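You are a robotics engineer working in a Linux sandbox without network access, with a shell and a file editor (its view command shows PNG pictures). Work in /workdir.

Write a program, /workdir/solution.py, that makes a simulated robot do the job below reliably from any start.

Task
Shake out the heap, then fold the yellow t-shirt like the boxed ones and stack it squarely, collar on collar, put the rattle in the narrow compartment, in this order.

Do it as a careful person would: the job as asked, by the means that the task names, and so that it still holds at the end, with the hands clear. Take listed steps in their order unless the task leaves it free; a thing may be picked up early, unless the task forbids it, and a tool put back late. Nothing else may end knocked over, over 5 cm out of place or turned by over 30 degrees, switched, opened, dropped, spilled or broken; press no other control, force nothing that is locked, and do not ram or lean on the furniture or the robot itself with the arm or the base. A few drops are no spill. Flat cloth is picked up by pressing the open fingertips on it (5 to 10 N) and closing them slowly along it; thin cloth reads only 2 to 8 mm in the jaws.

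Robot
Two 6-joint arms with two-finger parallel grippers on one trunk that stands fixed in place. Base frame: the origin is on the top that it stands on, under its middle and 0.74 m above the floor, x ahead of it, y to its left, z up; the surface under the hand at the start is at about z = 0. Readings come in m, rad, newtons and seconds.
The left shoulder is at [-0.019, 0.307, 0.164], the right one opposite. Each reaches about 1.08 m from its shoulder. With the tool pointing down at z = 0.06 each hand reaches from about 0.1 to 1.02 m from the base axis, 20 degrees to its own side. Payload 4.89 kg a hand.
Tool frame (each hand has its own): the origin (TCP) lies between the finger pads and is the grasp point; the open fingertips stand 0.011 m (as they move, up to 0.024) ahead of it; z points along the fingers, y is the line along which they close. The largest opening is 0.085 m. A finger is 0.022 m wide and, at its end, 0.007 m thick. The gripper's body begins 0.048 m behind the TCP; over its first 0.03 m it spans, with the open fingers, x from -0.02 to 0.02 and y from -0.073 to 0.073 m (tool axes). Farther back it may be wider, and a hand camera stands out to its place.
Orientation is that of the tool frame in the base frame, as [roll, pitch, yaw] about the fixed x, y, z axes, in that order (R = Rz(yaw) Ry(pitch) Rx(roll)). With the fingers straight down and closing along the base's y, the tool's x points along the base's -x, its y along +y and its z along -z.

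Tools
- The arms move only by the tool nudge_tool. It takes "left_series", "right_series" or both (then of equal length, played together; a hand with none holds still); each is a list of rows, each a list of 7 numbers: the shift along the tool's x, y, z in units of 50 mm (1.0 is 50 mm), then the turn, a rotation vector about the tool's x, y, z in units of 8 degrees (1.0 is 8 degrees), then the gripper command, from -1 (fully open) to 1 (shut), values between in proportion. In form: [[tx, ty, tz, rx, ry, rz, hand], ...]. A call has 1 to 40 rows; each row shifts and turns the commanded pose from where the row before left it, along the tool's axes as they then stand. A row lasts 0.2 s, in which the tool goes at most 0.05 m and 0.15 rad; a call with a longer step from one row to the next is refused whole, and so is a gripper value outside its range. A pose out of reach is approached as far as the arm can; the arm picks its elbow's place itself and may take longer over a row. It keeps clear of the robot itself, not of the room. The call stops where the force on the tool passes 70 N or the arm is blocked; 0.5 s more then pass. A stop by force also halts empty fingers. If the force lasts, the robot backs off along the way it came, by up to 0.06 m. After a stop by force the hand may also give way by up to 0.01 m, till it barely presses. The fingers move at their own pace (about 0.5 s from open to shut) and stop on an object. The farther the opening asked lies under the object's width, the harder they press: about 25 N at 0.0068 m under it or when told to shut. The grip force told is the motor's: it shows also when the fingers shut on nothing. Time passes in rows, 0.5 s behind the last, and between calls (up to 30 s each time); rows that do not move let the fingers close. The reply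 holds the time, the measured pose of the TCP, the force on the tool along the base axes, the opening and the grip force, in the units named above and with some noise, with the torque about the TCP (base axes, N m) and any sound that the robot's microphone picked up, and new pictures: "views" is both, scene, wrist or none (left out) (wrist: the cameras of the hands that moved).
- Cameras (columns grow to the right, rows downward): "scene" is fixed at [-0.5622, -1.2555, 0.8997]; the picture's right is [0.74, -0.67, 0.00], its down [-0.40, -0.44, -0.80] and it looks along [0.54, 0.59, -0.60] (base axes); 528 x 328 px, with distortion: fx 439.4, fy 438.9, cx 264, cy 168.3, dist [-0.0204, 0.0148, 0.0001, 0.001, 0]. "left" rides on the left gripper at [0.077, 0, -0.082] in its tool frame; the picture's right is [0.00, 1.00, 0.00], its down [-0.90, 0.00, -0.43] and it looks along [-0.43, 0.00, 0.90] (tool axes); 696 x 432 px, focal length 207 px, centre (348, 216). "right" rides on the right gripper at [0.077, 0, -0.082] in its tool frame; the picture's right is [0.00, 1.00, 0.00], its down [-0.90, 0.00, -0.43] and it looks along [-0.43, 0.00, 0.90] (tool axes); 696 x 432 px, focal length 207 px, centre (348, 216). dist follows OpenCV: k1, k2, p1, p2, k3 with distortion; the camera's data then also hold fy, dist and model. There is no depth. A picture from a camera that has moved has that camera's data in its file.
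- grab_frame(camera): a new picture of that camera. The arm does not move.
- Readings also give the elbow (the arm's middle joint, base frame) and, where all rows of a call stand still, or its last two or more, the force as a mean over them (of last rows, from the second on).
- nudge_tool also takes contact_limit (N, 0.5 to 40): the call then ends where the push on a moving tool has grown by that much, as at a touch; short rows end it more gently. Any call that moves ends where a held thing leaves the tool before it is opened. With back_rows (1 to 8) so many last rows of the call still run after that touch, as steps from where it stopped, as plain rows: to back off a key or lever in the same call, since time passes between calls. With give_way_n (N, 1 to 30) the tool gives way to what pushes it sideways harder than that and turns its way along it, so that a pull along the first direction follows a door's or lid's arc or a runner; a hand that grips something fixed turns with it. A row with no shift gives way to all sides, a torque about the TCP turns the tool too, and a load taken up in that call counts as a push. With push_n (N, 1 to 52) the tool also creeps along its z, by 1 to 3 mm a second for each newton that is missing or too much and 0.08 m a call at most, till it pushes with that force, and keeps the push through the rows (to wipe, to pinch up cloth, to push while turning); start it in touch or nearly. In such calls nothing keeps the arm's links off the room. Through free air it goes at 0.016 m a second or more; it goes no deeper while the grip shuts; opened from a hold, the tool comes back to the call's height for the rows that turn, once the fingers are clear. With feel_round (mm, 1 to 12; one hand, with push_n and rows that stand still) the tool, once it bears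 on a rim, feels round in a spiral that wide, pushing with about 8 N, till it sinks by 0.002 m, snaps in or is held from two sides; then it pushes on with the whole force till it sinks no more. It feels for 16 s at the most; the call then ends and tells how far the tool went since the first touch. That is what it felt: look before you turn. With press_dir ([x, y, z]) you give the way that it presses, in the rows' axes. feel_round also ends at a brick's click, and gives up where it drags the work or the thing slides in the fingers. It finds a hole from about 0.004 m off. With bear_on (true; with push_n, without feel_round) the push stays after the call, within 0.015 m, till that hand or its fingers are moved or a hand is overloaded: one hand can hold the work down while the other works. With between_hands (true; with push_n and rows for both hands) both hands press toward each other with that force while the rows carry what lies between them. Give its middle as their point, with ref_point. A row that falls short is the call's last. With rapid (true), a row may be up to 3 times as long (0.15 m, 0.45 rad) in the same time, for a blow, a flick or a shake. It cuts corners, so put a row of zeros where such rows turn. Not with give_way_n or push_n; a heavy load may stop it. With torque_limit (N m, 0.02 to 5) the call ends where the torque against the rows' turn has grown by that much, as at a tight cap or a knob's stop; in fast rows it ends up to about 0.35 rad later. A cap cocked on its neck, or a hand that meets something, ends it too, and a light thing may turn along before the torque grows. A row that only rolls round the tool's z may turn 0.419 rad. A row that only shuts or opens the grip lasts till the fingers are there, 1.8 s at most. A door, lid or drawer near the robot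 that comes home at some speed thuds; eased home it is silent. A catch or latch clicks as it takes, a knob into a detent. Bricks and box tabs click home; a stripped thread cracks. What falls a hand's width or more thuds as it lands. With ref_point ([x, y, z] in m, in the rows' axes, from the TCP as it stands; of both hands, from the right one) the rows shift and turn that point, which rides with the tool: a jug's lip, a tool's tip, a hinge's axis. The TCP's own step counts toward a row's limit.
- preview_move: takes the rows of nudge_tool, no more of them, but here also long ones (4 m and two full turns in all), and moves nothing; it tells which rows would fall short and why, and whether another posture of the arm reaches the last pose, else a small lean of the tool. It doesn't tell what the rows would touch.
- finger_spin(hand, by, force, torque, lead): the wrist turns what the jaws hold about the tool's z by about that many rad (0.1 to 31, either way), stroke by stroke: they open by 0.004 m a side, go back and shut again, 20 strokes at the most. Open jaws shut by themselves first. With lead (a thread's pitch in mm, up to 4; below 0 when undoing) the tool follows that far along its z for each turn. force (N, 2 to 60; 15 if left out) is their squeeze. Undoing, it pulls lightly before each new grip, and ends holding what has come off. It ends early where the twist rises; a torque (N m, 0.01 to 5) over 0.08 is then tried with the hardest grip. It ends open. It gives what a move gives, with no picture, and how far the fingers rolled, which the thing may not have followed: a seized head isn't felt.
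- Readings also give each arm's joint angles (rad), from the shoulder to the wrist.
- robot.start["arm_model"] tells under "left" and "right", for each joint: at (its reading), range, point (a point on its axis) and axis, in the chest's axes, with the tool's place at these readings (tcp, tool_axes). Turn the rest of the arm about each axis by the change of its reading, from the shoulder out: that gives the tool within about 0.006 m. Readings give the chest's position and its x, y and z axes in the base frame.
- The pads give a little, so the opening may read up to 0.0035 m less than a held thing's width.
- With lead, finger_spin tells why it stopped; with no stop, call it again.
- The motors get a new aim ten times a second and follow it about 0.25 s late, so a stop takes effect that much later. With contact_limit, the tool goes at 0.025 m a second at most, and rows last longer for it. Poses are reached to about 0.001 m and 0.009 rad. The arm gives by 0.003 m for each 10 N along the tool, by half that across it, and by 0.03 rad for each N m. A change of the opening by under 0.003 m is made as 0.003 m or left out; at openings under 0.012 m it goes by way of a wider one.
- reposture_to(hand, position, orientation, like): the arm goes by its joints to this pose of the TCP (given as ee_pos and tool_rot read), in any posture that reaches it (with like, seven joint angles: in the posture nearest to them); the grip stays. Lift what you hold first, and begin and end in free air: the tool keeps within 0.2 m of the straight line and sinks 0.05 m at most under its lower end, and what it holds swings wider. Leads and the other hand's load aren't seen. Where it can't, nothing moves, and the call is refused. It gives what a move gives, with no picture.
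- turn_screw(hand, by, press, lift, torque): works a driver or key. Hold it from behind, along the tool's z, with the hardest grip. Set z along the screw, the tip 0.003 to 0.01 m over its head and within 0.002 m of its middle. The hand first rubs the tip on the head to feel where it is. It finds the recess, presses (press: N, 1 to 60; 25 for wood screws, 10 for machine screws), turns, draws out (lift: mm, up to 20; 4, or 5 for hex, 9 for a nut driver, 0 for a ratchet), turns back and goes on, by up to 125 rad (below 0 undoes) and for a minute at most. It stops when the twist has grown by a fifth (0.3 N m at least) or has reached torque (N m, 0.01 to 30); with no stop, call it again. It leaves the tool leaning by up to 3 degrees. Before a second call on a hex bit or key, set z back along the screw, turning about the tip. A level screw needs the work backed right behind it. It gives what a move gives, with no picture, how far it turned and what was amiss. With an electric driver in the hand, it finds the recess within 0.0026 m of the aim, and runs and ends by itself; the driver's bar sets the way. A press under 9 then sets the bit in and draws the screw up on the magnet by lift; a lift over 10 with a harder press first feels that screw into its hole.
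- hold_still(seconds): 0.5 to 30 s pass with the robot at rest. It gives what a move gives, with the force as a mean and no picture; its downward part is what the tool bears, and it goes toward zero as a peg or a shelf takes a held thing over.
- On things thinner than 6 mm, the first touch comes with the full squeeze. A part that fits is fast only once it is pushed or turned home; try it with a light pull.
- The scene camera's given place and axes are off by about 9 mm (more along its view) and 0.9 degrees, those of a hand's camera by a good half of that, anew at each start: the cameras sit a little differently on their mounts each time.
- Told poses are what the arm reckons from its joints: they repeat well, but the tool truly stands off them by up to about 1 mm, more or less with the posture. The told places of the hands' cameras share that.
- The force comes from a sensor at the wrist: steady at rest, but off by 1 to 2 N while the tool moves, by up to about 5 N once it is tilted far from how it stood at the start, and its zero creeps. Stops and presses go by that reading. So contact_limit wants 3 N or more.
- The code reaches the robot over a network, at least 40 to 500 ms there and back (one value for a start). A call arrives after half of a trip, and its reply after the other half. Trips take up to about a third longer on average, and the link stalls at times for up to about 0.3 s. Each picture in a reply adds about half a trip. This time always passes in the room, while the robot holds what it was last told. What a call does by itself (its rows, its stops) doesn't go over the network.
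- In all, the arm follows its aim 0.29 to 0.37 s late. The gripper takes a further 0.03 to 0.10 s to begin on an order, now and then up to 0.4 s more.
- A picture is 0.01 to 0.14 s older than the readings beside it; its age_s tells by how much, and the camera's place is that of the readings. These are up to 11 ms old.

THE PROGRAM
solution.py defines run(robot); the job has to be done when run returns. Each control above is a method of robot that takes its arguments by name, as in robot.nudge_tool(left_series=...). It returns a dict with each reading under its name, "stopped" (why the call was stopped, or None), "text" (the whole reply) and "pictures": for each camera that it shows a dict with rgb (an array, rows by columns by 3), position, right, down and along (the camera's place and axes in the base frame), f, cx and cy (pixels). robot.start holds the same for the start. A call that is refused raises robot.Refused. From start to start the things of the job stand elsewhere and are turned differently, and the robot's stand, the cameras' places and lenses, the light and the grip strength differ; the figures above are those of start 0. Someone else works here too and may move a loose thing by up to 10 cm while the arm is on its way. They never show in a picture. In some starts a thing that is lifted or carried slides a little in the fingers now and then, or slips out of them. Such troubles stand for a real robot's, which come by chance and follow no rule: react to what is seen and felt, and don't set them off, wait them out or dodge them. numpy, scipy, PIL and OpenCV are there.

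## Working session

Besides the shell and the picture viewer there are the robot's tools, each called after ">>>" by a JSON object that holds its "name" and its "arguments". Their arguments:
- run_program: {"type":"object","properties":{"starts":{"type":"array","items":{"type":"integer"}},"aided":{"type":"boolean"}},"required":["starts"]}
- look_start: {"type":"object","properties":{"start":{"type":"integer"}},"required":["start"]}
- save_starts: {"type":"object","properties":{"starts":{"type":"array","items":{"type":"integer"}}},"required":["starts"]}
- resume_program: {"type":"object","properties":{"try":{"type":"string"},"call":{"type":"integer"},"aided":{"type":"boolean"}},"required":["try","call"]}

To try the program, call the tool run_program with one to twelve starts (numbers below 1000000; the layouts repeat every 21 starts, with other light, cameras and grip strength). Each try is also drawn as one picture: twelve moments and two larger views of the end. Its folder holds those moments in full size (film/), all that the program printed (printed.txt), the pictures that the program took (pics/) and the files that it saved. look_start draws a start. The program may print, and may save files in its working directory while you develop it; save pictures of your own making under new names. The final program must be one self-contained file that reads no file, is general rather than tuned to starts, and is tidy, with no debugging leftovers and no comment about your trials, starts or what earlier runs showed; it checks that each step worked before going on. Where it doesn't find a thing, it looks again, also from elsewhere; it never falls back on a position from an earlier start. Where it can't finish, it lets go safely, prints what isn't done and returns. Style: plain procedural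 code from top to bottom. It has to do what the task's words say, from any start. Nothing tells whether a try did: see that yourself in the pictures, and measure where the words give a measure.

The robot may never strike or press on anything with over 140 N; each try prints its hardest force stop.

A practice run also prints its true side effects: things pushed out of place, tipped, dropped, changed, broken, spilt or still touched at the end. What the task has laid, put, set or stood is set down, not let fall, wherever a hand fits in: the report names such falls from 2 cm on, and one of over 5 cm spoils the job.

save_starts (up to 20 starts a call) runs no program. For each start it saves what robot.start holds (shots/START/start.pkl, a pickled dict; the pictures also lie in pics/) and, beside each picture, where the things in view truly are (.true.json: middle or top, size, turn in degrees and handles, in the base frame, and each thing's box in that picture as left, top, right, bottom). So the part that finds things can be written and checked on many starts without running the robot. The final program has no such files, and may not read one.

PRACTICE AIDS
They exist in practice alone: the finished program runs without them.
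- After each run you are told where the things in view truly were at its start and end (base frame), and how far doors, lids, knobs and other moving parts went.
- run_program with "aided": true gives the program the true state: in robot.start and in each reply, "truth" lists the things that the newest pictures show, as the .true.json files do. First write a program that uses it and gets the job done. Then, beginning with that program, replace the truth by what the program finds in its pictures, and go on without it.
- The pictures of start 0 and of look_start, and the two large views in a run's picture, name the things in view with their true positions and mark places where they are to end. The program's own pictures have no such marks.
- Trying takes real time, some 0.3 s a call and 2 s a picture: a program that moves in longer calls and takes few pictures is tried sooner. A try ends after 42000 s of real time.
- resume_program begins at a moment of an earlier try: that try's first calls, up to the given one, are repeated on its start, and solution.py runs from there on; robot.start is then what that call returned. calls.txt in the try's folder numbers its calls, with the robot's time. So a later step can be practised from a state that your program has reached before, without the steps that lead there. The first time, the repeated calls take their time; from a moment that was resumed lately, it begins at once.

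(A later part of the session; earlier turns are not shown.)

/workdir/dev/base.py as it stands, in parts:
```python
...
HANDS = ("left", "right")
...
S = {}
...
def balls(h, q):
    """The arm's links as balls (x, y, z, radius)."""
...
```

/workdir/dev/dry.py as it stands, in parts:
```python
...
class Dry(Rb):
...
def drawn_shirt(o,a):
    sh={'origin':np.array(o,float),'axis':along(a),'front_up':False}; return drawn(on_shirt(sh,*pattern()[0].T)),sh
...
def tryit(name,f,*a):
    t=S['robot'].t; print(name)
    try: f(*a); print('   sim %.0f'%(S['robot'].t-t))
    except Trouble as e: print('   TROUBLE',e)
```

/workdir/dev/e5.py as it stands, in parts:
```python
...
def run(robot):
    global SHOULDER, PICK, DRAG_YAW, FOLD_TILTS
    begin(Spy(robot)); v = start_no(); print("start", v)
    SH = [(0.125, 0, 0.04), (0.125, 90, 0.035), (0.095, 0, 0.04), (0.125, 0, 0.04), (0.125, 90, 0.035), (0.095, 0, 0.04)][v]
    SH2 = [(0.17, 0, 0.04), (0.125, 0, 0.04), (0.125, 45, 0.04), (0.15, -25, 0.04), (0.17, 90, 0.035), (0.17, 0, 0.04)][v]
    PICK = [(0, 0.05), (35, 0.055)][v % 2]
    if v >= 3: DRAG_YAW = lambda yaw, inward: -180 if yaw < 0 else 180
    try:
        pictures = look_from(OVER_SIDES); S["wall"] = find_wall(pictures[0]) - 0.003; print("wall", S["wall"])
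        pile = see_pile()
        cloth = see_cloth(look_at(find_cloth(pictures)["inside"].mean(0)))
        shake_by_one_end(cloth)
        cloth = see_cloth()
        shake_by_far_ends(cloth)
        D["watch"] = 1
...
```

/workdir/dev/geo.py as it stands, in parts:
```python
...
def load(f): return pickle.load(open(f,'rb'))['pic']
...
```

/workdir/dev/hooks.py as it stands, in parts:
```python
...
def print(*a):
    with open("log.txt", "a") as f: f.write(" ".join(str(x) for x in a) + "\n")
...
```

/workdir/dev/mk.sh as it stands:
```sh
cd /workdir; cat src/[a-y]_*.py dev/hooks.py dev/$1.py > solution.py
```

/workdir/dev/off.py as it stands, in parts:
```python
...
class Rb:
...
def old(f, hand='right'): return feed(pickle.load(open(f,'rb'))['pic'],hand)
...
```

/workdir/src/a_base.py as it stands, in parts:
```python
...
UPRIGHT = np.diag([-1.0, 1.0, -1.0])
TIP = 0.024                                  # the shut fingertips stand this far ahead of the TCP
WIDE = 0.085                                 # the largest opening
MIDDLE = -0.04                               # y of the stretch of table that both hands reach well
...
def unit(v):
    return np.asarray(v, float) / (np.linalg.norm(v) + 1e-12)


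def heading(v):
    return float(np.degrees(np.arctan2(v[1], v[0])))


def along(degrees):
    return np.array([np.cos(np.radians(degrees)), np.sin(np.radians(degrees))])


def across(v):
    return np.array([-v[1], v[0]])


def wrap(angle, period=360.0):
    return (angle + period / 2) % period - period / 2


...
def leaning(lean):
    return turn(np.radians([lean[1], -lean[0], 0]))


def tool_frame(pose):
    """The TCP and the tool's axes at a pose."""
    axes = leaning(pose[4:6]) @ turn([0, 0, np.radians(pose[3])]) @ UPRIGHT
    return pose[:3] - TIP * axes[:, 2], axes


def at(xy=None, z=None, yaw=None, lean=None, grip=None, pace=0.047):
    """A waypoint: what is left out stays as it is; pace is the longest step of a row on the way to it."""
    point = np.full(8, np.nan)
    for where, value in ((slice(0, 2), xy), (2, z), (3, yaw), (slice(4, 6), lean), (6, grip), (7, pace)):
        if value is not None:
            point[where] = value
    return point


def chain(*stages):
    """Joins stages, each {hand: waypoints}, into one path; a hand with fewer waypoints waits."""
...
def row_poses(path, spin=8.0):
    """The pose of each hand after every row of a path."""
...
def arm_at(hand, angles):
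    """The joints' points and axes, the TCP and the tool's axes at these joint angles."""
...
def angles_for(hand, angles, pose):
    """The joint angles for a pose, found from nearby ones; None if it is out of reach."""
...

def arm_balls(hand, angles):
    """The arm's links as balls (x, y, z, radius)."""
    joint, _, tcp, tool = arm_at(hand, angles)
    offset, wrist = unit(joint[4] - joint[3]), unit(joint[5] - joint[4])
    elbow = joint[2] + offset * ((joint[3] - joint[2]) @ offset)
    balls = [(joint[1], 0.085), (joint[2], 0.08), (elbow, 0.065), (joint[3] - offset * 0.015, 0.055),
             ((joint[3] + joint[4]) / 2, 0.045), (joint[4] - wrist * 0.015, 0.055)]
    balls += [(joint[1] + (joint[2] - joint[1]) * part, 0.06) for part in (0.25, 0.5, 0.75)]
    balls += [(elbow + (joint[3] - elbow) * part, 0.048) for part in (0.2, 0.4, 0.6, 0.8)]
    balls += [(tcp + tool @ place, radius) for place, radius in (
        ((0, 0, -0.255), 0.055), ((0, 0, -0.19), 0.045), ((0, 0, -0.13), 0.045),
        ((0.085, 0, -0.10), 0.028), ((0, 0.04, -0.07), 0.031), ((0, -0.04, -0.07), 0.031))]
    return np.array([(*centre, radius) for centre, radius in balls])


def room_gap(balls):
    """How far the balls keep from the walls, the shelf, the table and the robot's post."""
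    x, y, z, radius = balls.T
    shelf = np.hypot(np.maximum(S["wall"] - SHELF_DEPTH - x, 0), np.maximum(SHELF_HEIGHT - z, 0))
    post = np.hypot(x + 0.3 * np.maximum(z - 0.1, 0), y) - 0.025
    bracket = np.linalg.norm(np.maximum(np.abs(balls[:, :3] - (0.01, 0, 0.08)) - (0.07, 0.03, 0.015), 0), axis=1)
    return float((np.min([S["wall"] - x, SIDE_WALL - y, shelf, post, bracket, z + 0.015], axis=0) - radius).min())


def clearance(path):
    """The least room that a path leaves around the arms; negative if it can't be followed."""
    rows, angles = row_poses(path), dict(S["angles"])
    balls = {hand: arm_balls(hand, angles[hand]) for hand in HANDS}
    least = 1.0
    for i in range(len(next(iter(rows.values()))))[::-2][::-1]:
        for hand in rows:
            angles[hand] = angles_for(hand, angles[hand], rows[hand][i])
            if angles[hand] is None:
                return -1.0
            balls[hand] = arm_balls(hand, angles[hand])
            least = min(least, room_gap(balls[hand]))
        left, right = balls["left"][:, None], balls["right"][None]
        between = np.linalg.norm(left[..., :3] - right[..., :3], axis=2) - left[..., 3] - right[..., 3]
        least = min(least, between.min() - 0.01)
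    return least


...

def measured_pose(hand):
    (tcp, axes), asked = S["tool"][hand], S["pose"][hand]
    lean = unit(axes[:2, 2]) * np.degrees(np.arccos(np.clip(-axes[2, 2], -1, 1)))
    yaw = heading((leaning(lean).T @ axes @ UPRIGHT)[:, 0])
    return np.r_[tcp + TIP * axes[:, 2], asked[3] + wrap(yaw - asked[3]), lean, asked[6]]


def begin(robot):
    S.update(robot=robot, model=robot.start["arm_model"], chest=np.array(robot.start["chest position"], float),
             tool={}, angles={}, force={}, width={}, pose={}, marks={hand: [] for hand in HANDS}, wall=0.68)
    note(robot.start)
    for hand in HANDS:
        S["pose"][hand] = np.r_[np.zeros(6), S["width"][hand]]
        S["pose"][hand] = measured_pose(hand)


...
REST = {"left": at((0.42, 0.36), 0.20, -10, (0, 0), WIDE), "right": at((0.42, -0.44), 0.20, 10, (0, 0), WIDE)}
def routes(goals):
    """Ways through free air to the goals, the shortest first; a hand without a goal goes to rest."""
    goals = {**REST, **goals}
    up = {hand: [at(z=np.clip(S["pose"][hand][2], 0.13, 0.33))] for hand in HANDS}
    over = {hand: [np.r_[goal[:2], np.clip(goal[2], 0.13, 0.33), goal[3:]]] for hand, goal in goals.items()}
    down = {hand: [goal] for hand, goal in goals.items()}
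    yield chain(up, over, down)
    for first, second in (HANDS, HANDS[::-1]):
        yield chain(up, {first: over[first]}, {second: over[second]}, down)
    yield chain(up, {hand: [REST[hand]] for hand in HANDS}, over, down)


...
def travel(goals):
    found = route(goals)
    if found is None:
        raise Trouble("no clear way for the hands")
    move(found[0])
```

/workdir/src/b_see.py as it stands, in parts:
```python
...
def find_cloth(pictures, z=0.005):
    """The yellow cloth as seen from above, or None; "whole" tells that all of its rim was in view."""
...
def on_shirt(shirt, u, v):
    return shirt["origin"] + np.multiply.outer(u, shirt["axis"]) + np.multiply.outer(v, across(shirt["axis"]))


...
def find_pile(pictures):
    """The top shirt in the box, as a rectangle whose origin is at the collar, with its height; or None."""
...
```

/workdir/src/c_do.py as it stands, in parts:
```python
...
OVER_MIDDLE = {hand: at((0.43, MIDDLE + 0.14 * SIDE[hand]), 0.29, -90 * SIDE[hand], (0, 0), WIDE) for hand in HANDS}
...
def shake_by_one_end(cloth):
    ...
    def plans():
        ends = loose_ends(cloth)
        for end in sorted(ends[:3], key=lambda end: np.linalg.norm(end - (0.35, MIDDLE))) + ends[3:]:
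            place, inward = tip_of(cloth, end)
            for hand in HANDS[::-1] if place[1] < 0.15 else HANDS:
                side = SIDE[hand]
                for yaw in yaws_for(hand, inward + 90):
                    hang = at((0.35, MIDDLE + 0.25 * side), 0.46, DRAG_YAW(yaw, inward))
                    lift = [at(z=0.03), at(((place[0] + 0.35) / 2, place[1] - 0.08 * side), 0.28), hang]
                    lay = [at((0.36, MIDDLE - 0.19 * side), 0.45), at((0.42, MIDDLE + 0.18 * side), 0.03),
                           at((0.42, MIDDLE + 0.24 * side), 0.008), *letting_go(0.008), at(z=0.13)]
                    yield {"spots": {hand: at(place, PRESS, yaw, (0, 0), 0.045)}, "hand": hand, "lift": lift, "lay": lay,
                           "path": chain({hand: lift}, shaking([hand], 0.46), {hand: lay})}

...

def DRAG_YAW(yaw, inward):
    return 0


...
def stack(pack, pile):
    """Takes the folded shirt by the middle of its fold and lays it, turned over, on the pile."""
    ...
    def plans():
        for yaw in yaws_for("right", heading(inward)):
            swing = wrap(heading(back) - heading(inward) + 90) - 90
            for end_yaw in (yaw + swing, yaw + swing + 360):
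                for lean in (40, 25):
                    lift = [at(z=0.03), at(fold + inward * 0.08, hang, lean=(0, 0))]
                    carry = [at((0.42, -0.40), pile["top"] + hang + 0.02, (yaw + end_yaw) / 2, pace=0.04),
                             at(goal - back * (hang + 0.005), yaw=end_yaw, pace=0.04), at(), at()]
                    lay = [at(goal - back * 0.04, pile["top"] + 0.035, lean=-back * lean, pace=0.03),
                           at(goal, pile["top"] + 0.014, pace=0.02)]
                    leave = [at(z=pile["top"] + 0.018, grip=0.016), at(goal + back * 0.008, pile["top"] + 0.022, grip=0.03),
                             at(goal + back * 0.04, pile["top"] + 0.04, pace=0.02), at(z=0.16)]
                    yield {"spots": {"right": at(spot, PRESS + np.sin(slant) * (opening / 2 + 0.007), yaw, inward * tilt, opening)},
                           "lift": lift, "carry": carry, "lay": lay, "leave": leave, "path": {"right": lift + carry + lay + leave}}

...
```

```bash
cd /workdir; cat >> dev/dry.py <<'E'
def why(path):
    rows, angles = row_poses(path), dict(S["angles"]); balls = {hand: arm_balls(hand, angles[hand]) for hand in HANDS}; least=(1,'')
    for i in range(len(next(iter(rows.values())))):
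        for hand in rows:
            q=angles[hand]; angles[hand] = angles_for(hand, q, rows[hand][i])
            if angles[hand] is None: return 'reach %s %s from %s'%(hand,rows[hand][i],q)
            b=balls[hand] = arm_balls(hand, angles[hand]); g=[room_gap(x[None]) for x in b]; k=np.argmin(g)
            least=min(least,(g[k],'room %s ball %d %s at %s'%(hand,k,b[k],rows[hand][i])))
        l, r = balls["left"][:, None], balls["right"][None]
        d=np.linalg.norm(l[..., :3] - r[..., :3], axis=2) - l[..., 3] - r[..., 3]-0.01
        least=min(least,(d.min(),'arms %s at %s'%(np.unravel_index(d.argmin(),d.shape),[rows[h][i][:6] for h in rows])))
    return '%.3f %s'%least
_cl=clearance; VERB=[0]
def clearance(path):
    c=_cl(path)
    if VERB[0]>0 and c<0.012: VERB[0]-=1; print('     ',why(path))
    return c
E
cat > /tmp/c.py <<'E'
exec(open('/workdir/dev/dry.py').read())
st,wall=1,0.688
begin(Rb(st)); S['wall']=wall; heap=find_cloth([old(f'runs/006_start{st}/p001_right.pkl')])
begin(Dry(st)); S['wall']=wall
print(np.array(S['model']['right']['range']).T)
tryit('sides',travel,OVER_SIDES)
VERB[0]=5; tryit('A',shake_by_one_end,heap); tryit('look',travel,OVER_MIDDLE)
S['wall']=0.74; DRAG_YAW=(lambda yaw,inward: -180 if yaw<0 else 180);VERB[0]=5; tryit('A',shake_by_one_end,heap); S['wall']=wall
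SHOULDER=(0.095,0,0.04); VERB[0]=3;  tryit('C',shake_by_shoulders,*drawn_shirt((0.51,-0.10),137)); tryit('look',travel,OVER_MIDDLE)
c,sh=drawn_shirt((0.65,-0.04),180); VERB[0]=6; tryit('hem',fold_hem,c,sh,0.235)
E
python /tmp/c.py | cut -c1-220
```

```text
[[-2.967 -1.658  0.     0.035 -1.152 -2.967 -3.054]
 [ 2.967  1.955  0.     2.862  4.765  2.967  3.054]]
sides
   sim 3
A
      -0.007 room right ball 3 [ 0.405 -0.018  0.716  0.055] at [0.36  0.15  0.45  0.    0.    0.    0.045]
      -0.007 room right ball 3 [ 0.405 -0.018  0.716  0.055] at [0.36  0.15  0.45  0.    0.    0.    0.045]
      -0.007 room right ball 3 [ 0.405 -0.018  0.716  0.055] at [0.36  0.15  0.45  0.    0.    0.    0.045]
      -0.007 room right ball 3 [ 0.405 -0.018  0.716  0.055] at [0.36  0.15  0.45  0.    0.    0.    0.045]
      -0.007 room right ball 3 [ 0.405 -0.018  0.716  0.055] at [0.36  0.15  0.45  0.    0.    0.    0.045]
   TROUBLE no clear way to take hold of the cloth
look
   sim 4
A
      reach right [  0.379  -0.385   0.393 156.688   0.      0.      0.045] from [-0.407 -0.441  0.     1.786  1.345  1.571 -3.006]
      reach right [  0.379  -0.385   0.393 156.688   0.      0.      0.045] from [-0.407 -0.441  0.     1.786  1.345  1.571 -3.006]
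      reach right [  0.379  -0.385   0.393 156.688   0.      0.      0.045] from [-0.407 -0.441  0.     1.786  1.345  1.571 -3.006]
      reach right [  0.379  -0.385   0.393 156.688   0.      0.      0.045] from [-0.407 -0.441  0.     1.786  1.345  1.571 -3.006]
      reach right [   0.35    -0.29     0.46  -180.       0.       0.       0.045] from [-0.072 -0.416  0.     1.563  1.147  1.571  2.933]
   TROUBLE no clear way to take hold of the cloth
C
      -0.004 arms (np.int64(18), np.int64(17)) at [array([  0.376,   0.023,   0.3  , -13.287,   0.   ,   0.   ]), array([  0.344,  -0.121,   0.3  , -13.287,   0.   ,   0.   ])]
      -0.004 arms (np.int64(18), np.int64(17)) at [array([  0.376,   0.023,   0.3  , -13.287,   0.   ,   0.   ]), array([  0.344,  -0.121,   0.3  , -13.287,   0.   ,   0.   ])]
      -0.004 arms (np.int64(18), np.int64(17)) at [array([  0.376,   0.023,   0.3  , -13.287,   0.   ,   0.   ]), array([  0.344,  -0.121,   0.3  , -13.287,   0.   ,   0.   ])]
   TROUBLE no clear way to take hold of the cloth
look
   sim 2
hem
      -0.108 room right ball 13 [ 0.741 -0.141  0.297  0.055] at [  0.602  -0.104   0.058  90.    -30.      7.92    0.03 ]
      -0.108 room right ball 13 [ 0.741 -0.141  0.297  0.055] at [  0.602  -0.104   0.058  90.    -30.      7.92    0.03 ]
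      -0.108 room right ball 13 [ 0.741 -0.141  0.297  0.055] at [  0.602  -0.104   0.058  90.    -30.      7.92    0.03 ]
      -0.108 room right ball 13 [ 0.741 -0.141  0.297  0.055] at [  0.602  -0.104   0.058  90.    -30.      7.92    0.03 ]
      -0.108 room right ball 13 [ 0.741 -0.141  0.297  0.055] at [  0.602  -0.104   0.058 -90.    -30.      7.92    0.03 ]
      -0.108 room right ball 13 [ 0.741 -0.141  0.297  0.055] at [  0.602  -0.104   0.058 -90.    -30.      7.92    0.03 ]
   room 0.015 cpu 1.9 {'left': array([  0.243,   0.024,  -0.003, -90.   ,  -0.   ,  -7.92 ]), 'right': array([ 0.243, -0.104, -0.003, 90.   ,  0.   ,  7.92 ])}   
   sim 10
```

```bash
cd /workdir; python - <<'E'
s=open('src/a_base.py').read()
s=s.replace('''    yield chain(up, {hand: [REST[hand]] for hand in HANDS}, over, down)
''','''    out = {hand: [at((max(S["pose"][hand][0], 0.36), S["pose"][hand][1]))] for hand in HANDS}
    inward = {hand: [at((max(goal[0], 0.36), goal[1]), over[hand][0][2], goal[3])] for hand, goal in goals.items()}
    yield chain(up, out, inward, over, down)
    yield chain(up, out, {hand: [REST[hand]] for hand in HANDS}, inward, over, down)
''')
a=s.index('def arm_balls'); b=s.index('def room_gap')
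s=s[:a]+'''def arm_balls(hand, angles):
    """The arm's links as balls (x, y, z, radius): six for the foot and upper arm, and last, six for the hand."""
    joint, _, tcp, tool = arm_at(hand, angles)
    offset, wrist = unit(joint[4] - joint[3]), unit(joint[5] - joint[4])
    elbow = joint[2] + offset * ((joint[3] - joint[2]) @ offset)
    balls = [(np.r_[joint[0][:2], 0.08], 0.08), (np.r_[joint[0][:2], 0.16], 0.08), (joint[1], 0.085)]
    balls += [(joint[1] + (joint[2] - joint[1]) * part, 0.06) for part in (0.25, 0.5, 0.75)]
    balls += [(joint[2], 0.08), (elbow, 0.065), (joint[3] - offset * 0.015, 0.055),
              ((joint[3] + joint[4]) / 2, 0.045), (joint[4] - wrist * 0.015, 0.055)]
    balls += [(elbow + (joint[3] - elbow) * part, 0.048) for part in (0.2, 0.4, 0.6, 0.8)]
    balls += [(tcp + tool @ place, radius) for place, radius in (
        ((0, 0, -0.255), 0.055), ((0, 0, -0.19), 0.045), ((0, 0, -0.13), 0.045),
        ((0.085, 0, -0.10), 0.028), ((0, 0.04, -0.07), 0.031), ((0, -0.04, -0.07), 0.031))]
    return np.array([(*centre, radius) for centre, radius in balls])


def gap_between(these, those):
    return float((np.linalg.norm(these[:, None, :3] - those[:, :3], axis=2) - these[:, None, 3] - those[:, 3]).min())


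'''+s[b:]
s=s.replace('''            least = min(least, room_gap(balls[hand]))
        left, right = balls["left"][:, None], balls["right"][None]
        between = np.linalg.norm(left[..., :3] - right[..., :3], axis=2) - left[..., 3] - right[..., 3]
        least = min(least, between.min() - 0.01)
''','''            least = min(least, room_gap(balls[hand]), gap_between(balls[hand][:6], balls[hand][-6:]) - 0.01)
        least = min(least, gap_between(balls["left"], balls["right"]) - 0.01)
        if least < 0:
            break
''')
open('src/a_base.py','w').write(s)
s=open('src/c_do.py').read()
s=s.replace('hang = at((0.35, MIDDLE + 0.25 * side), 0.46, DRAG_YAW(yaw, inward))','hang = at((0.35, MIDDLE + 0.25 * side), 0.46, 0)')
s=s.replace('lay = [at((0.36, MIDDLE - 0.19 * side), 0.45),','lay = [at((0.325, MIDDLE - 0.19 * side), 0.44, DRAG_YAW),')
s=s.replace('''def DRAG_YAW(yaw, inward):
    return 0
''','DRAG_YAW = 0\n')
open('src/c_do.py','w').write(s)
s=open('dev/e5.py').read()
s=s.replace('DRAG_YAW = lambda yaw, inward: -180 if yaw < 0 else 180','DRAG_YAW = 160').replace('0.095, 0','0.11, 0')
open('dev/e5.py','w').write(s)
s=open('dev/dry.py').read()
s=s.replace("        l, r = balls","            least=min(least,(gap_between(b[:6],b[-6:])-0.01,'self %s at %s'%(hand,rows[hand][i])))\n        l, r = balls")
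open('dev/dry.py','w').write(s)
E
sed -i 's/DRAG_YAW=(lambda.*/DRAG_YAW=160*dy/; s/(0.095,0,0.04)/(0.11,0,0.04)/' /tmp/b.py;  python /tmp/b.py 2>&1 | grep -v '^look' | cut -c1-60 | tr '\n' ' ' | sed 's/=====/\n/g; s/{.left.: array([^a-zA-Z]*//g; s/{.right.: array([^a-zA-Z]*//g' 
```

```text
 1 sides    sim 3 pile    sim 2 pile    sim 2 A    room 0.014 cpu 0.0 sim 21    sim 4 
 1 sides    sim 3 pile    sim 2 pile    sim 2 A    room 0.014 cpu 0.1 sim 24    sim 4 B    room 0.015 cpu 0.0 sim 19    sim 2 C    room 0.015 cpu 0.0 sim 20    sim 4 C    room 0.014 cpu 0.0 sim 17    sim 2 C    room 0.015 cpu 0.0 sim 20    sim 4 C2    room 0.015 cpu 0.0 sim 19    sim 4 C2    room 0.014 cpu 0.0 sim 17    sim 2 Cback    room 0.015 cpu 0.6 sim 20    sim 4 side    room 0.015 cpu 0.0 sim 11    sim 4 side    room 0.015 cpu 0.0 sim 11    sim 4 hem    room 0.012 cpu 1.5 sim 10    sim 2 stack    TROUBLE no clear way to take hold of the cloth    sim 2 stack    room 0.015 cpu 0.0 sim 18    sim 7 stack    TROUBLE no clear way to take hold of the cloth    sim 2 stack    TROUBLE no clear way to take hold of the cloth    sim 2 stack    room 0.015 cpu 0.0 sim 18    sim 7 stack    TROUBLE no clear way to take hold of the cloth    sim 2 
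 3 sides    sim 3 pile    sim 2 pile    sim 2 A    room 0.015 cpu 0.0 sim 18    sim 4 
 3 sides    sim 3 pile    sim 2 pile    sim 2 A    room 0.015 cpu 0.0 sim 21    sim 4 B    room 0.015 cpu 0.0 sim 19    sim 2 C    room 0.015 cpu 0.0 sim 21    sim 4 C    room 0.015 cpu 0.0 sim 18    sim 2 C    room 0.015 cpu 0.0 sim 21    sim 4 C2    room 0.015 cpu 0.0 sim 20    sim 4 C2    room 0.015 cpu 0.0 sim 18    sim 2 Cback    room 0.015 cpu 0.3 sim 20    sim 4 side    room 0.015 cpu 0.0 sim 11    sim 4 side    room 0.015 cpu 0.0 sim 11    sim 4 hem    room 0.015 cpu 1.0 sim 10    sim 3 stack    TROUBLE no clear way to take hold of the cloth    sim 2 stack    room 0.015 cpu 0.0 sim 18    sim 7 stack    TROUBLE no clear way to take hold of the cloth    sim 2 stack    TROUBLE no clear way to take hold of the cloth    sim 2 stack    room 0.015 cpu 0.0 sim 18    sim 7 stack    TROUBLE no clear way to take hold of the cloth    sim 2 
```

```bash
cd /workdir; sed -i 's/np.r_\[joint\[0\]\[:2\], 0.08\], 0.08/np.r_[joint[0][:2], 0.10], 0.08/' src/a_base.py; cat >> dev/dry.py <<'E'
def layout(st):
    th=[t for f in glob.glob(f'/workdir/shots/{st}/pics/*.true.json') for t in json.load(open(f))['things']]
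    n=[t for t in th if 'narrow' in t['name']]; r=[t for t in th if t['name']=='rattle']
    if not n: return None,r
    a=wrap(n[0]['yaw']+90,180); pc=np.array(n[0]['top'][:2])+0.173*along(a)
    return {'origin':pc+along(a)*0.115,'axis':-along(a),'length':0.229,'width':0.189,'top':0.046,'c':pc,'a':a,'comp':np.array(n[0]['top'][:2])},r
E
cat > /tmp/c.py <<'E'
exec(open('/workdir/dev/dry.py').read())
c,sh=drawn_shirt((0.66,-0.04),180)
for st in range(20):
    pile,r=layout(st)
    if not pile: print(st,'none'); continue
    begin(Dry(st)); S['wall']=0.74; travel(OVER_MIDDLE); VERB[0]=0
    print(st,pile['c'],pile['a'],r and (r[0]['centre'],r[0]['yaw']),end=' ')
    try: stack({**sh,'length':0.229,'width':0.189},pile)
    except Trouble:
        VERB[0]=1; tryit('',stack,{**sh,'length':0.229,'width':0.189},pile)
E
python /tmp/c.py | cut -c1-170
```

```text
0 [ 0.218 -0.776] 0.0 ([0.109, -0.004, 0.016], -118.0)    room 0.035 cpu 0.0 {'right': array([ 0.452, -0.04 , -0.003, 90.   ,  0.   , -0.   ])}   
1 [ 0.177 -0.707] -10.0 ([0.03, 0.112, 0.016], -144.0) 
      -0.012 self right at [   0.116   -0.696    0.081 -100.      39.392   -6.946    0.05 ]
   TROUBLE no clear way to take hold of the cloth
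2 [ 0.24  -0.684] -1.0 ([0.047, 0.137, 0.016], -155.0) 
      -0.017 self right at [  0.178  -0.683   0.081 -91.     39.994  -0.698   0.05 ]
   TROUBLE no clear way to take hold of the cloth
3 [ 0.235 -0.729] -19.0 ([0.102, 0.063, 0.016], -127.0) 
      -0.051 self right at [   0.131   -0.694    0.068 -109.      37.821  -13.023    0.03 ]
   TROUBLE no clear way to take hold of the cloth
4 [ 0.216 -0.761] -11.0 ([0.108, -0.035, 0.016], -104.0)    room 0.035 cpu 0.0 {'right': array([ 0.452, -0.04 , -0.003, 90.   ,  0.   , -0.   ])}   
5 [ 0.25  -0.672] 4.0 ([0.059, 0.137, 0.016], -73.0)    room 0.004 cpu 1.2 {'right': array([ 0.452, -0.04 , -0.003, 90.   ,  0.   , -0.   ])}   
6 [ 0.209 -0.79 ] 7.0 ([0.006, -0.093, 0.016], 16.0)    room 0.035 cpu 0.0 {'right': array([ 0.452, -0.04 , -0.003, 90.   ,  0.   , -0.   ])}   
7 [ 0.158 -0.675] 13.0 []    room 0.035 cpu 0.0 {'right': array([ 0.452, -0.04 , -0.003, 90.   ,  0.   , -0.   ])}   
8 [ 0.203 -0.688] -1.0 ([0.073, 0.144, 0.016], -3.0)    room 0.008 cpu 1.2 {'right': array([ 0.452, -0.04 , -0.003, 90.   ,  0.   , -0.   ])}   
9 [ 0.201 -0.688] -1.0 ([0.065, 0.129, 0.016], -1.0)    room 0.009 cpu 1.2 {'right': array([ 0.452, -0.04 , -0.003, 90.   ,  0.   , -0.   ])}   
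10 [ 0.251 -0.667] 0.0 [] 
      -0.035 self right at [  0.189  -0.667   0.081 -90.     40.      0.      0.05 ]
   TROUBLE no clear way to take hold of the cloth
11 [ 0.222 -0.653] 2.0 ([0.045, 0.112, 0.016], 24.0) 
      -0.033 self right at [  0.16   -0.655   0.081 -88.     39.976   1.396   0.05 ]
   TROUBLE no clear way to take hold of the cloth
12 [ 0.201 -0.767] -8.0 ([0.083, -0.029, 0.016], -88.0)    room 0.035 cpu 0.0 {'right': array([ 0.452, -0.04 , -0.003, 90.   ,  0.   , -0.   ])}   
13 [ 0.226 -0.736] 10.0 ([0.107, 0.057, 0.016], -63.0)    room 0.035 cpu 0.0 {'right': array([ 0.452, -0.04 , -0.003, 90.   ,  0.   , -0.   ])}   
14 [ 0.227 -0.703] -10.0 ([0.105, 0.062, 0.016], -84.0) 
      -0.033 self right at [   0.153   -0.69     0.074 -100.      39.392   -6.946    0.05 ]
   TROUBLE no clear way to take hold of the cloth
15 [ 0.271 -0.666] -5.0 ([0.05, 0.136, 0.016], -124.0) 
      -0.062 self right at [  0.183  -0.658   0.067 -95.     39.848  -3.486   0.05 ]
   TROUBLE no clear way to take hold of the cloth
16 [ 0.268 -0.677] -9.0 ([0.105, -0.037, 0.016], 77.0) 
      -0.069 self right at [  0.18   -0.663   0.067 -99.     39.508  -6.257   0.05 ]
   TROUBLE no clear way to take hold of the cloth
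17 [ 0.208 -0.655] 3.0 ([0.096, 0.118, 0.016], 56.0) 
      -0.022 self right at [  0.165  -0.657   0.102 -87.     36.314   1.903   0.05 ]
   TROUBLE no clear way to take hold of the cloth
18 [ 0.275 -0.763] -7.0 ([0.103, 0.037, 0.016], -86.0)    room 0.035 cpu 0.0 {'right': array([ 0.452, -0.04 , -0.003, 90.   ,  0.   , -0.   ])}   
19 [ 0.187 -0.66 ] 3.0 ([0.104, 0.077, 0.016], 118.0) 
      -0.010 self right at [  0.144  -0.662   0.102 -87.     36.314   1.903   0.05 ]
   TROUBLE no clear way to take hold of the cloth
```

```bash
cd /workdir; grep -h -i -m3 "preview" -r runs/00[23]*/printed.txt runs/00[23]*/calls.txt | head; cat > /tmp/c.py <<'E'
exec(open('/workdir/dev/dry.py').read())
for st in (1,3,11,15,16,17,19):
    pile,r=layout(st); begin(Dry(st)); S['wall']=0.74; travel({'right':at((0.42,-0.6),0.3,0,(0,0),0.03)})
    back=pile['axis']; goal=on_shirt(pile,0.217,0); print(st,goal,'dist %.3f'%np.linalg.norm(goal-(0.06,-0.42)))
    for dy in (-90,90):
      for side in (0,15,30):
        out=[]
        for lean in (0,15,25,40):
            L=-back*lean-across(back)*side
            out.append(_cl({'right':[at(goal-back*0.24,0.3,pile['a']+dy),at(goal,0.06,lean=L),at(goal+back*0.03,0.08),at(z=0.14)]}))
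        print('   yaw',dy,'side',side,np.array(out))
E
python /tmp/c.py | cut -c1-170
```

```text
1 [ 0.077 -0.689] dist 0.270
   yaw -90 side 0 [ 0.035  0.022  0.009 -0.004]
   yaw -90 side 15 [0.035 0.035 0.035 0.035]
   yaw -90 side 30 [0.035 0.035 0.035 0.035]
   yaw 90 side 0 [-1. -1. -1. -1.]
   yaw 90 side 15 [-1. -1. -1. -1.]
   yaw 90 side 30 [-1. -1. -1. -1.]
3 [ 0.138 -0.696] dist 0.287
   yaw -90 side 0 [ 0.033 -0.005 -0.027 -0.025]
   yaw -90 side 15 [0.035 0.035 0.026 0.007]
   yaw -90 side 30 [0.035 0.035 0.035 0.035]
   yaw 90 side 0 [-1. -1. -1. -1.]
   yaw 90 side 15 [-1. -1. -1. -1.]
   yaw 90 side 30 [-1. -1. -1. -1.]
11 [ 0.12  -0.657] dist 0.244
   yaw -90 side 0 [ 0.015 -0.004 -0.016 -0.026]
   yaw -90 side 15 [0.035 0.035 0.031 0.021]
   yaw -90 side 30 [0.035 0.035 0.035 0.035]
   yaw 90 side 0 [-1. -1. -1. -1.]
   yaw 90 side 15 [-1. -1. -1. -1.]
   yaw 90 side 30 [-1. -1. -1. -1.]
15 [ 0.17  -0.657] dist 0.261
   yaw -90 side 0 [ 0.009 -0.022 -0.018 -0.049]
   yaw -90 side 15 [0.035 0.029 0.017 0.001]
   yaw -90 side 30 [0.035 0.035 0.035 0.035]
   yaw 90 side 0 [-1. -1. -1. -1.]
   yaw 90 side 15 [-1. -1. -1. -1.]
   yaw 90 side 30 [-1. -1. -1. -1.]
16 [ 0.167 -0.661] dist 0.264
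   yaw -90 side 0 [ 0.009 -0.027 -0.017 -0.052]
   yaw -90 side 15 [ 0.035  0.025  0.011 -0.003]
   yaw -90 side 30 [0.035 0.035 0.035 0.035]
   yaw 90 side 0 [-1. -1. -1. -1.]
   yaw 90 side 15 [-1. -1. -1. -1.]
   yaw 90 side 30 [-1. -1. -1. -1.]
17 [ 0.106 -0.66 ] dist 0.245
   yaw -90 side 0 [ 0.02   0.002 -0.007 -0.013]
   yaw -90 side 15 [0.035 0.035 0.035 0.032]
   yaw -90 side 30 [0.035 0.035 0.035 0.035]
   yaw 90 side 0 [-1. -1. -1. -1.]
   yaw 90 side 15 [-1. -1. -1. -1.]
   yaw 90 side 30 [-1. -1. -1. -1.]
19 [ 0.085 -0.665] dist 0.247
   yaw -90 side 0 [0.023 0.01  0.004 0.001]
   yaw -90 side 15 [0.035 0.035 0.035 0.035]
   yaw -90 side 30 [0.035 0.035 0.035 0.035]
   yaw 90 side 0 [-1. -1. -1. -1.]
   yaw 90 side 15 [-1. -1. -1. -1.]
   yaw 90 side 30 [-1. -1. -1. -1.]
```

```bash
cd /workdir; python - <<'E'
s=open('src/a_base.py').read()
s=s.replace('''def at(xy=None''','''def attitude(axes, near):
    """The yaw, within half a turn of a given one, and the lean that give these axes of the tool."""
    lean = unit(axes[:2, 2]) * np.degrees(np.arccos(np.clip(-axes[2, 2], -1, 1)))
    return near + wrap(heading((leaning(lean).T @ axes @ UPRIGHT)[:, 0]) - near), lean


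def at(xy=None''')
a=s.index('    lean = unit(axes[:2, 2])',s.index('def measured_pose')); b=s.index('def begin')
s=s[:a]+'''    yaw, lean = attitude(axes, asked[3])
    return np.r_[tcp + TIP * axes[:, 2], yaw, lean, asked[6]]


'''+s[b:]
open('src/a_base.py','w').write(s)
s=open('src/c_do.py').read()
s=s.replace('''                for lean in (40, 25):
''','''                for lean, aside in ((35, 0), (35, 12), (30, 22), (20, 30)):
                    axes = leaning(-across(back) * aside) @ tool_frame(at(0, 0, end_yaw, -back * lean))[1]
''')
s=s.replace('pile["top"] + 0.035, lean=-back * lean, pace=0.03)','pile["top"] + 0.035, *attitude(axes, end_yaw), pace=0.03)')
open('src/c_do.py','w').write(s)
E
cat > /tmp/c.py <<'E'
exec(open('/workdir/dev/dry.py').read())
c,sh=drawn_shirt((0.66,-0.04),180)
for st in range(20):
    pile,r=layout(st)
    begin(Dry(st)); S['wall']=0.74; travel(OVER_MIDDLE); VERB[0]=0
    print(st,end=' ')
    try: stack({**sh,'length':0.229,'width':0.189},pile); print(S['pose']['right'], end=''); travel({"right": at(pile['c'] + (0.09, 0), 0.22, 0, (-20, 0), WIDE)}); travel(OVER_MIDDLE)
    except Trouble as e:
        print(e)
begin(Rb(0)); S['wall']=0.74
print(find_pile([old(f) for f in glob.glob('runs/003_start0/p00[58]*.pkl')]))
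E
python /tmp/c.py | cut -c1-110; sh dev/mk.sh e5; python -m py_compile solution.py
```

```text
0    room 0.035 cpu 0.0 {'right': array([ 0.452, -0.04 , -0.003, 90.   ,  0.   , -0.   ])}   
[  0.076  -0.776   0.16  -90.     35.      0.      0.03 ]1    room 0.028 cpu 0.2 {'right': array([ 0.452, -0.0
[   0.038   -0.682    0.16  -103.796   36.511    4.184    0.03 ]2    room 0.024 cpu 0.2 {'right': array([ 0.45
[  0.098  -0.682   0.16  -94.796  35.407   9.844   0.03 ]3    room 0.034 cpu 0.4 {'right': array([ 0.452, -0.0
[   0.1     -0.683    0.16  -114.963   35.503    8.837    0.03 ]4    room 0.035 cpu 0.0 {'right': array([ 0.45
[   0.076   -0.734    0.16  -101.      34.357   -6.678    0.03 ]5    room 0.030 cpu 0.2 {'right': array([ 0.45
[  0.108  -0.682   0.16  -89.796  34.414  12.893   0.03 ]6    room 0.035 cpu 0.0 {'right': array([ 0.452, -0.0
[  0.068  -0.807   0.16  -83.     34.739   4.265   0.03 ]7    room 0.035 cpu 0.0 {'right': array([ 0.452, -0.0
[  0.019  -0.707   0.16  -77.     34.103   7.873   0.03 ]8    room 0.035 cpu 0.2 {'right': array([ 0.452, -0.0
[  0.061  -0.686   0.16  -94.796  35.407   9.844   0.03 ]9    room 0.035 cpu 0.2 {'right': array([ 0.452, -0.0
[  0.059  -0.686   0.16  -94.796  35.407   9.844   0.03 ]10    room 0.035 cpu 0.4 {'right': array([ 0.452, -0.
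[  0.109  -0.667   0.16  -95.963  30.691  19.914   0.03 ]11    room 0.035 cpu 0.4 {'right': array([ 0.452, -0.
[  0.08   -0.658   0.16  -93.963  29.978  20.973   0.03 ]12    room 0.035 cpu 0.0 {'right': array([ 0.452, -0.
[  0.061  -0.747   0.16  -98.     34.659  -4.871   0.03 ]13    room 0.035 cpu 0.0 {'right': array([ 0.452, -0.
[  0.087  -0.761   0.16  -80.     34.468   6.078   0.03 ]14    room 0.035 cpu 0.4 {'right': array([ 0.452, -0.
[   0.088   -0.678    0.16  -105.963   33.683   14.282    0.03 ]15    room 0.019 cpu 0.4 {'right': array([ 0.4
[   0.13    -0.654    0.16  -100.963   32.31    17.163    0.03 ]16    room 0.014 cpu 0.4 {'right': array([ 0.4
[   0.128   -0.655    0.16  -104.963   33.429   14.867    0.03 ]17    room 0.015 cpu 0.2 {'right': array([ 0.4
[  0.066  -0.662   0.16  -90.796  34.634  12.29    0.03 ]18    room 0.035 cpu 0.0 {'right': array([ 0.452, -0.
[  0.134  -0.746   0.16  -97.     34.739  -4.265   0.03 ]19    room 0.024 cpu 0.2 {'right': array([ 0.452, -0.
[  0.045  -0.667   0.16  -90.796  34.634  12.29    0.03 ]{'origin': array([ 0.33 , -0.777]), 'axis': array([-1
```

>>> {"name": "run_program", "arguments": {"starts": [0,1,2,3,4,5], "aided": true}}

```text
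start 0: the program ran to its end; ended at 103 s after 42 calls; force stops 0; side effects: none; picture: runs/008_start0/film.png
truly, at the start (base frame, m): yellow t-shirt middle [0.573, -0.659, 0.028], its own corners (two of the hem, then the upper outer ends) [[0.508, -0.649, 0.002], [0.547, -0.732, 0.002], [0.581, -0.755, 0.001], [0.519, -0.583, 0.001]], the middle of its top edge [0.674, -0.667, 0.002], 20% lying open; rattle middle [0.109, -0.004, 0.016], turned -118.0 degrees; narrow compartment top [0.045, -0.776, 0.004], turned -90.0 degrees
truly, at the end (base frame, m): yellow t-shirt middle [0.39, -0.028, 0.006], its own corners (two of the hem, then the upper outer ends) [[0.304, -0.302, 0.009], [0.492, -0.062, 0.014], [0.289, 0.221, 0.019], [0.587, -0.127, 0.003]], the middle of its top edge [0.475, 0.106, 0.002], 60% lying open; rattle middle [0.109, -0.004, 0.016], turned -118.0 degrees; narrow compartment top [0.045, -0.776, 0.004], turned -90.0 degrees
truly, parts that move: light switch rocker turns from -7 (shut) to 7 (open) degrees: 7 at the start, 7 to 7 on the way, 7 at the end

start 1: the program ran to its end; ended at 110 s after 45 calls; force stops 0; side effects: none; picture: runs/008_start1/film.png
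truly, at the start (base frame, m): yellow t-shirt middle [0.552, -0.71, 0.028], its own corners (two of the hem, then the upper outer ends) [[0.496, -0.676, 0.002], [0.5, -0.767, 0.002], [0.522, -0.802, 0.001], [0.532, -0.619, 0.001]], the middle of its top edge [0.642, -0.757, 0.002], 20% lying open; rattle middle [0.03, 0.112, 0.016], turned -144.0 degrees; narrow compartment top [0.007, -0.677, 0.004], turned -100.0 degrees; folded red t-shirt middle [0.177, -0.708, 0.035], turned -99.0 degrees
truly, at the end (base frame, m): yellow t-shirt middle [0.38, -0.025, 0.008], its own corners (two of the hem, then the upper outer ends) [[0.441, -0.225, 0.002], [0.347, -0.244, 0.005], [0.527, 0.019, 0.003], [0.471, 0.141, 0.004]], the middle of its top edge [0.321, 0.155, 0.014], 49% lying open; rattle middle [0.03, 0.112, 0.016], turned -144.0 degrees; narrow compartment top [0.007, -0.677, 0.004], turned -100.0 degrees
truly, parts that move: light switch rocker turns from -7 (shut) to 7 (open) degrees: 7 at the start, 7 to 7 on the way, 7 at the end

start 2: the program ran to its end; ended at 105 s after 42 calls; force stops 0; side effects: none; picture: runs/008_start2/film.png
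truly, at the start (base frame, m): yellow t-shirt middle [0.553, -0.654, 0.028], its own corners (two of the hem, then the upper outer ends) [[0.49, -0.635, 0.002], [0.519, -0.723, 0.002], [0.549, -0.75, 0.001], [0.51, -0.571, 0.001]], the middle of its top edge [0.653, -0.674, 0.002], 20% lying open; rattle middle [0.047, 0.137, 0.016], turned -155.0 degrees; narrow compartment top [0.067, -0.681, 0.004], turned -91.0 degrees; folded red t-shirt middle [0.24, -0.688, 0.035], turned -91.0 degrees; folded green t-shirt middle [0.247, -0.688, 0.014], turned -92.0 degrees; keepsake box middle [0.205, -0.685, 0.015], turned -91.0 degrees
truly, at the end (base frame, m): yellow t-shirt middle [0.505, -0.043, 0.004], its own corners (two of the hem, then the upper outer ends) [[0.289, -0.197, 0.003], [0.275, 0.117, 0.013], [0.578, 0.04, 0.001], [0.619, -0.261, 0.008]], the middle of its top edge [0.698, -0.029, 0.002], 87% lying open; rattle middle [0.047, 0.137, 0.016], turned -155.0 degrees; narrow compartment top [0.067, -0.681, 0.004], turned -91.0 degrees

start 3: the program ran to its end; ended at 92 s after 35 calls; force stops 0; side effects: none; picture: runs/008_start3/film.png
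truly, at the start (base frame, m): yellow t-shirt middle [0.579, -0.75, 0.028], its own corners (two of the hem, then the upper outer ends) [[0.513, -0.755, 0.002], [0.571, -0.827, 0.002], [0.608, -0.842, 0.001], [0.509, -0.688, 0.001]], the middle of its top edge [0.679, -0.735, 0.002], 21% lying open; rattle middle [0.102, 0.063, 0.016], turned -127.0 degrees; narrow compartment top [0.071, -0.673, 0.004], turned -109.0 degrees; folded red t-shirt middle [0.233, -0.732, 0.035], turned -109.0 degrees; folded green t-shirt middle [0.239, -0.732, 0.014], turned -110.0 degrees; keepsake box middle [0.201, -0.718, 0.015], turned -109.0 degrees
truly, at the end (base frame, m): yellow t-shirt middle [0.366, -0.036, 0.008], its own corners (two of the hem, then the upper outer ends) [[0.341, -0.135, 0.002], [0.374, -0.217, 0.002], [0.571, -0.072, 0.001], [0.221, 0.079, 0.001]], the middle of its top edge [0.456, 0.124, 0.002], 70% lying open; rattle middle [0.102, 0.063, 0.016], turned -127.0 degrees; narrow compartment top [0.071, -0.673, 0.004], turned -109.0 degrees

start 4: the program ran to its end; ended at 110 s after 44 calls; force stops 0; side effects: none; picture: runs/008_start4/film.png
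truly, at the start (base frame, m): yellow t-shirt middle [0.559, -0.668, 0.028], its own corners (two of the hem, then the upper outer ends) [[0.5, -0.64, 0.002], [0.513, -0.731, 0.002], [0.54, -0.763, 0.001], [0.529, -0.58, 0.001]], the middle of its top edge [0.654, -0.704, 0.002], 20% lying open; rattle middle [0.108, -0.035, 0.016], turned -104.0 degrees; narrow compartment top [0.046, -0.728, 0.004], turned -101.0 degrees
truly, at the end (base frame, m): yellow t-shirt middle [0.347, 0.0, 0.011], its own corners (two of the hem, then the upper outer ends) [[0.46, 0.019, 0.005], [0.308, 0.177, 0.002], [0.309, 0.216, 0.005], [0.312, -0.273, 0.012]], the middle of its top edge [0.395, -0.029, 0.019], 40% lying open; rattle middle [0.108, -0.035, 0.016], turned -104.0 degrees; narrow compartment top [0.046, -0.728, 0.004], turned -101.0 degrees
truly, parts that move: light switch rocker turns from -7 (shut) to 7 (open) degrees: 7 at the start, 7 to 7 on the way, 7 at the end

start 5: the program ran to its end; ended at 110 s after 43 calls; force stops 0; side effects: none; picture: runs/008_start5/film.png
truly, at the start (base frame, m): yellow t-shirt middle [0.52, -0.647, 0.028], its own corners (two of the hem, then the upper outer ends) [[0.456, -0.633, 0.002], [0.489, -0.718, 0.002], [0.521, -0.744, 0.001], [0.472, -0.567, 0.001]], the middle of its top edge [0.621, -0.663, 0.002], 21% lying open; rattle middle [0.059, 0.137, 0.016], turned -73.0 degrees; narrow compartment top [0.077, -0.684, 0.004], turned -86.0 degrees; folded red t-shirt middle [0.25, -0.673, 0.035], turned -85.0 degrees; folded green t-shirt middle [0.259, -0.668, 0.014], turned -86.0 degrees; keepsake box middle [0.214, -0.674, 0.015], turned -86.0 degrees
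truly, at the end (base frame, m): yellow t-shirt middle [0.53, -0.016, 0.01], its own corners (two of the hem, then the upper outer ends) [[0.313, -0.139, 0.007], [0.374, 0.18, 0.005], [0.634, 0.145, 0.006], [0.598, -0.219, 0.006]], the middle of its top edge [0.633, -0.026, 0.002], 67% lying open; rattle middle [0.059, 0.137, 0.016], turned -73.0 degrees; narrow compartment top [0.077, -0.684, 0.004], turned -86.0 degrees
```

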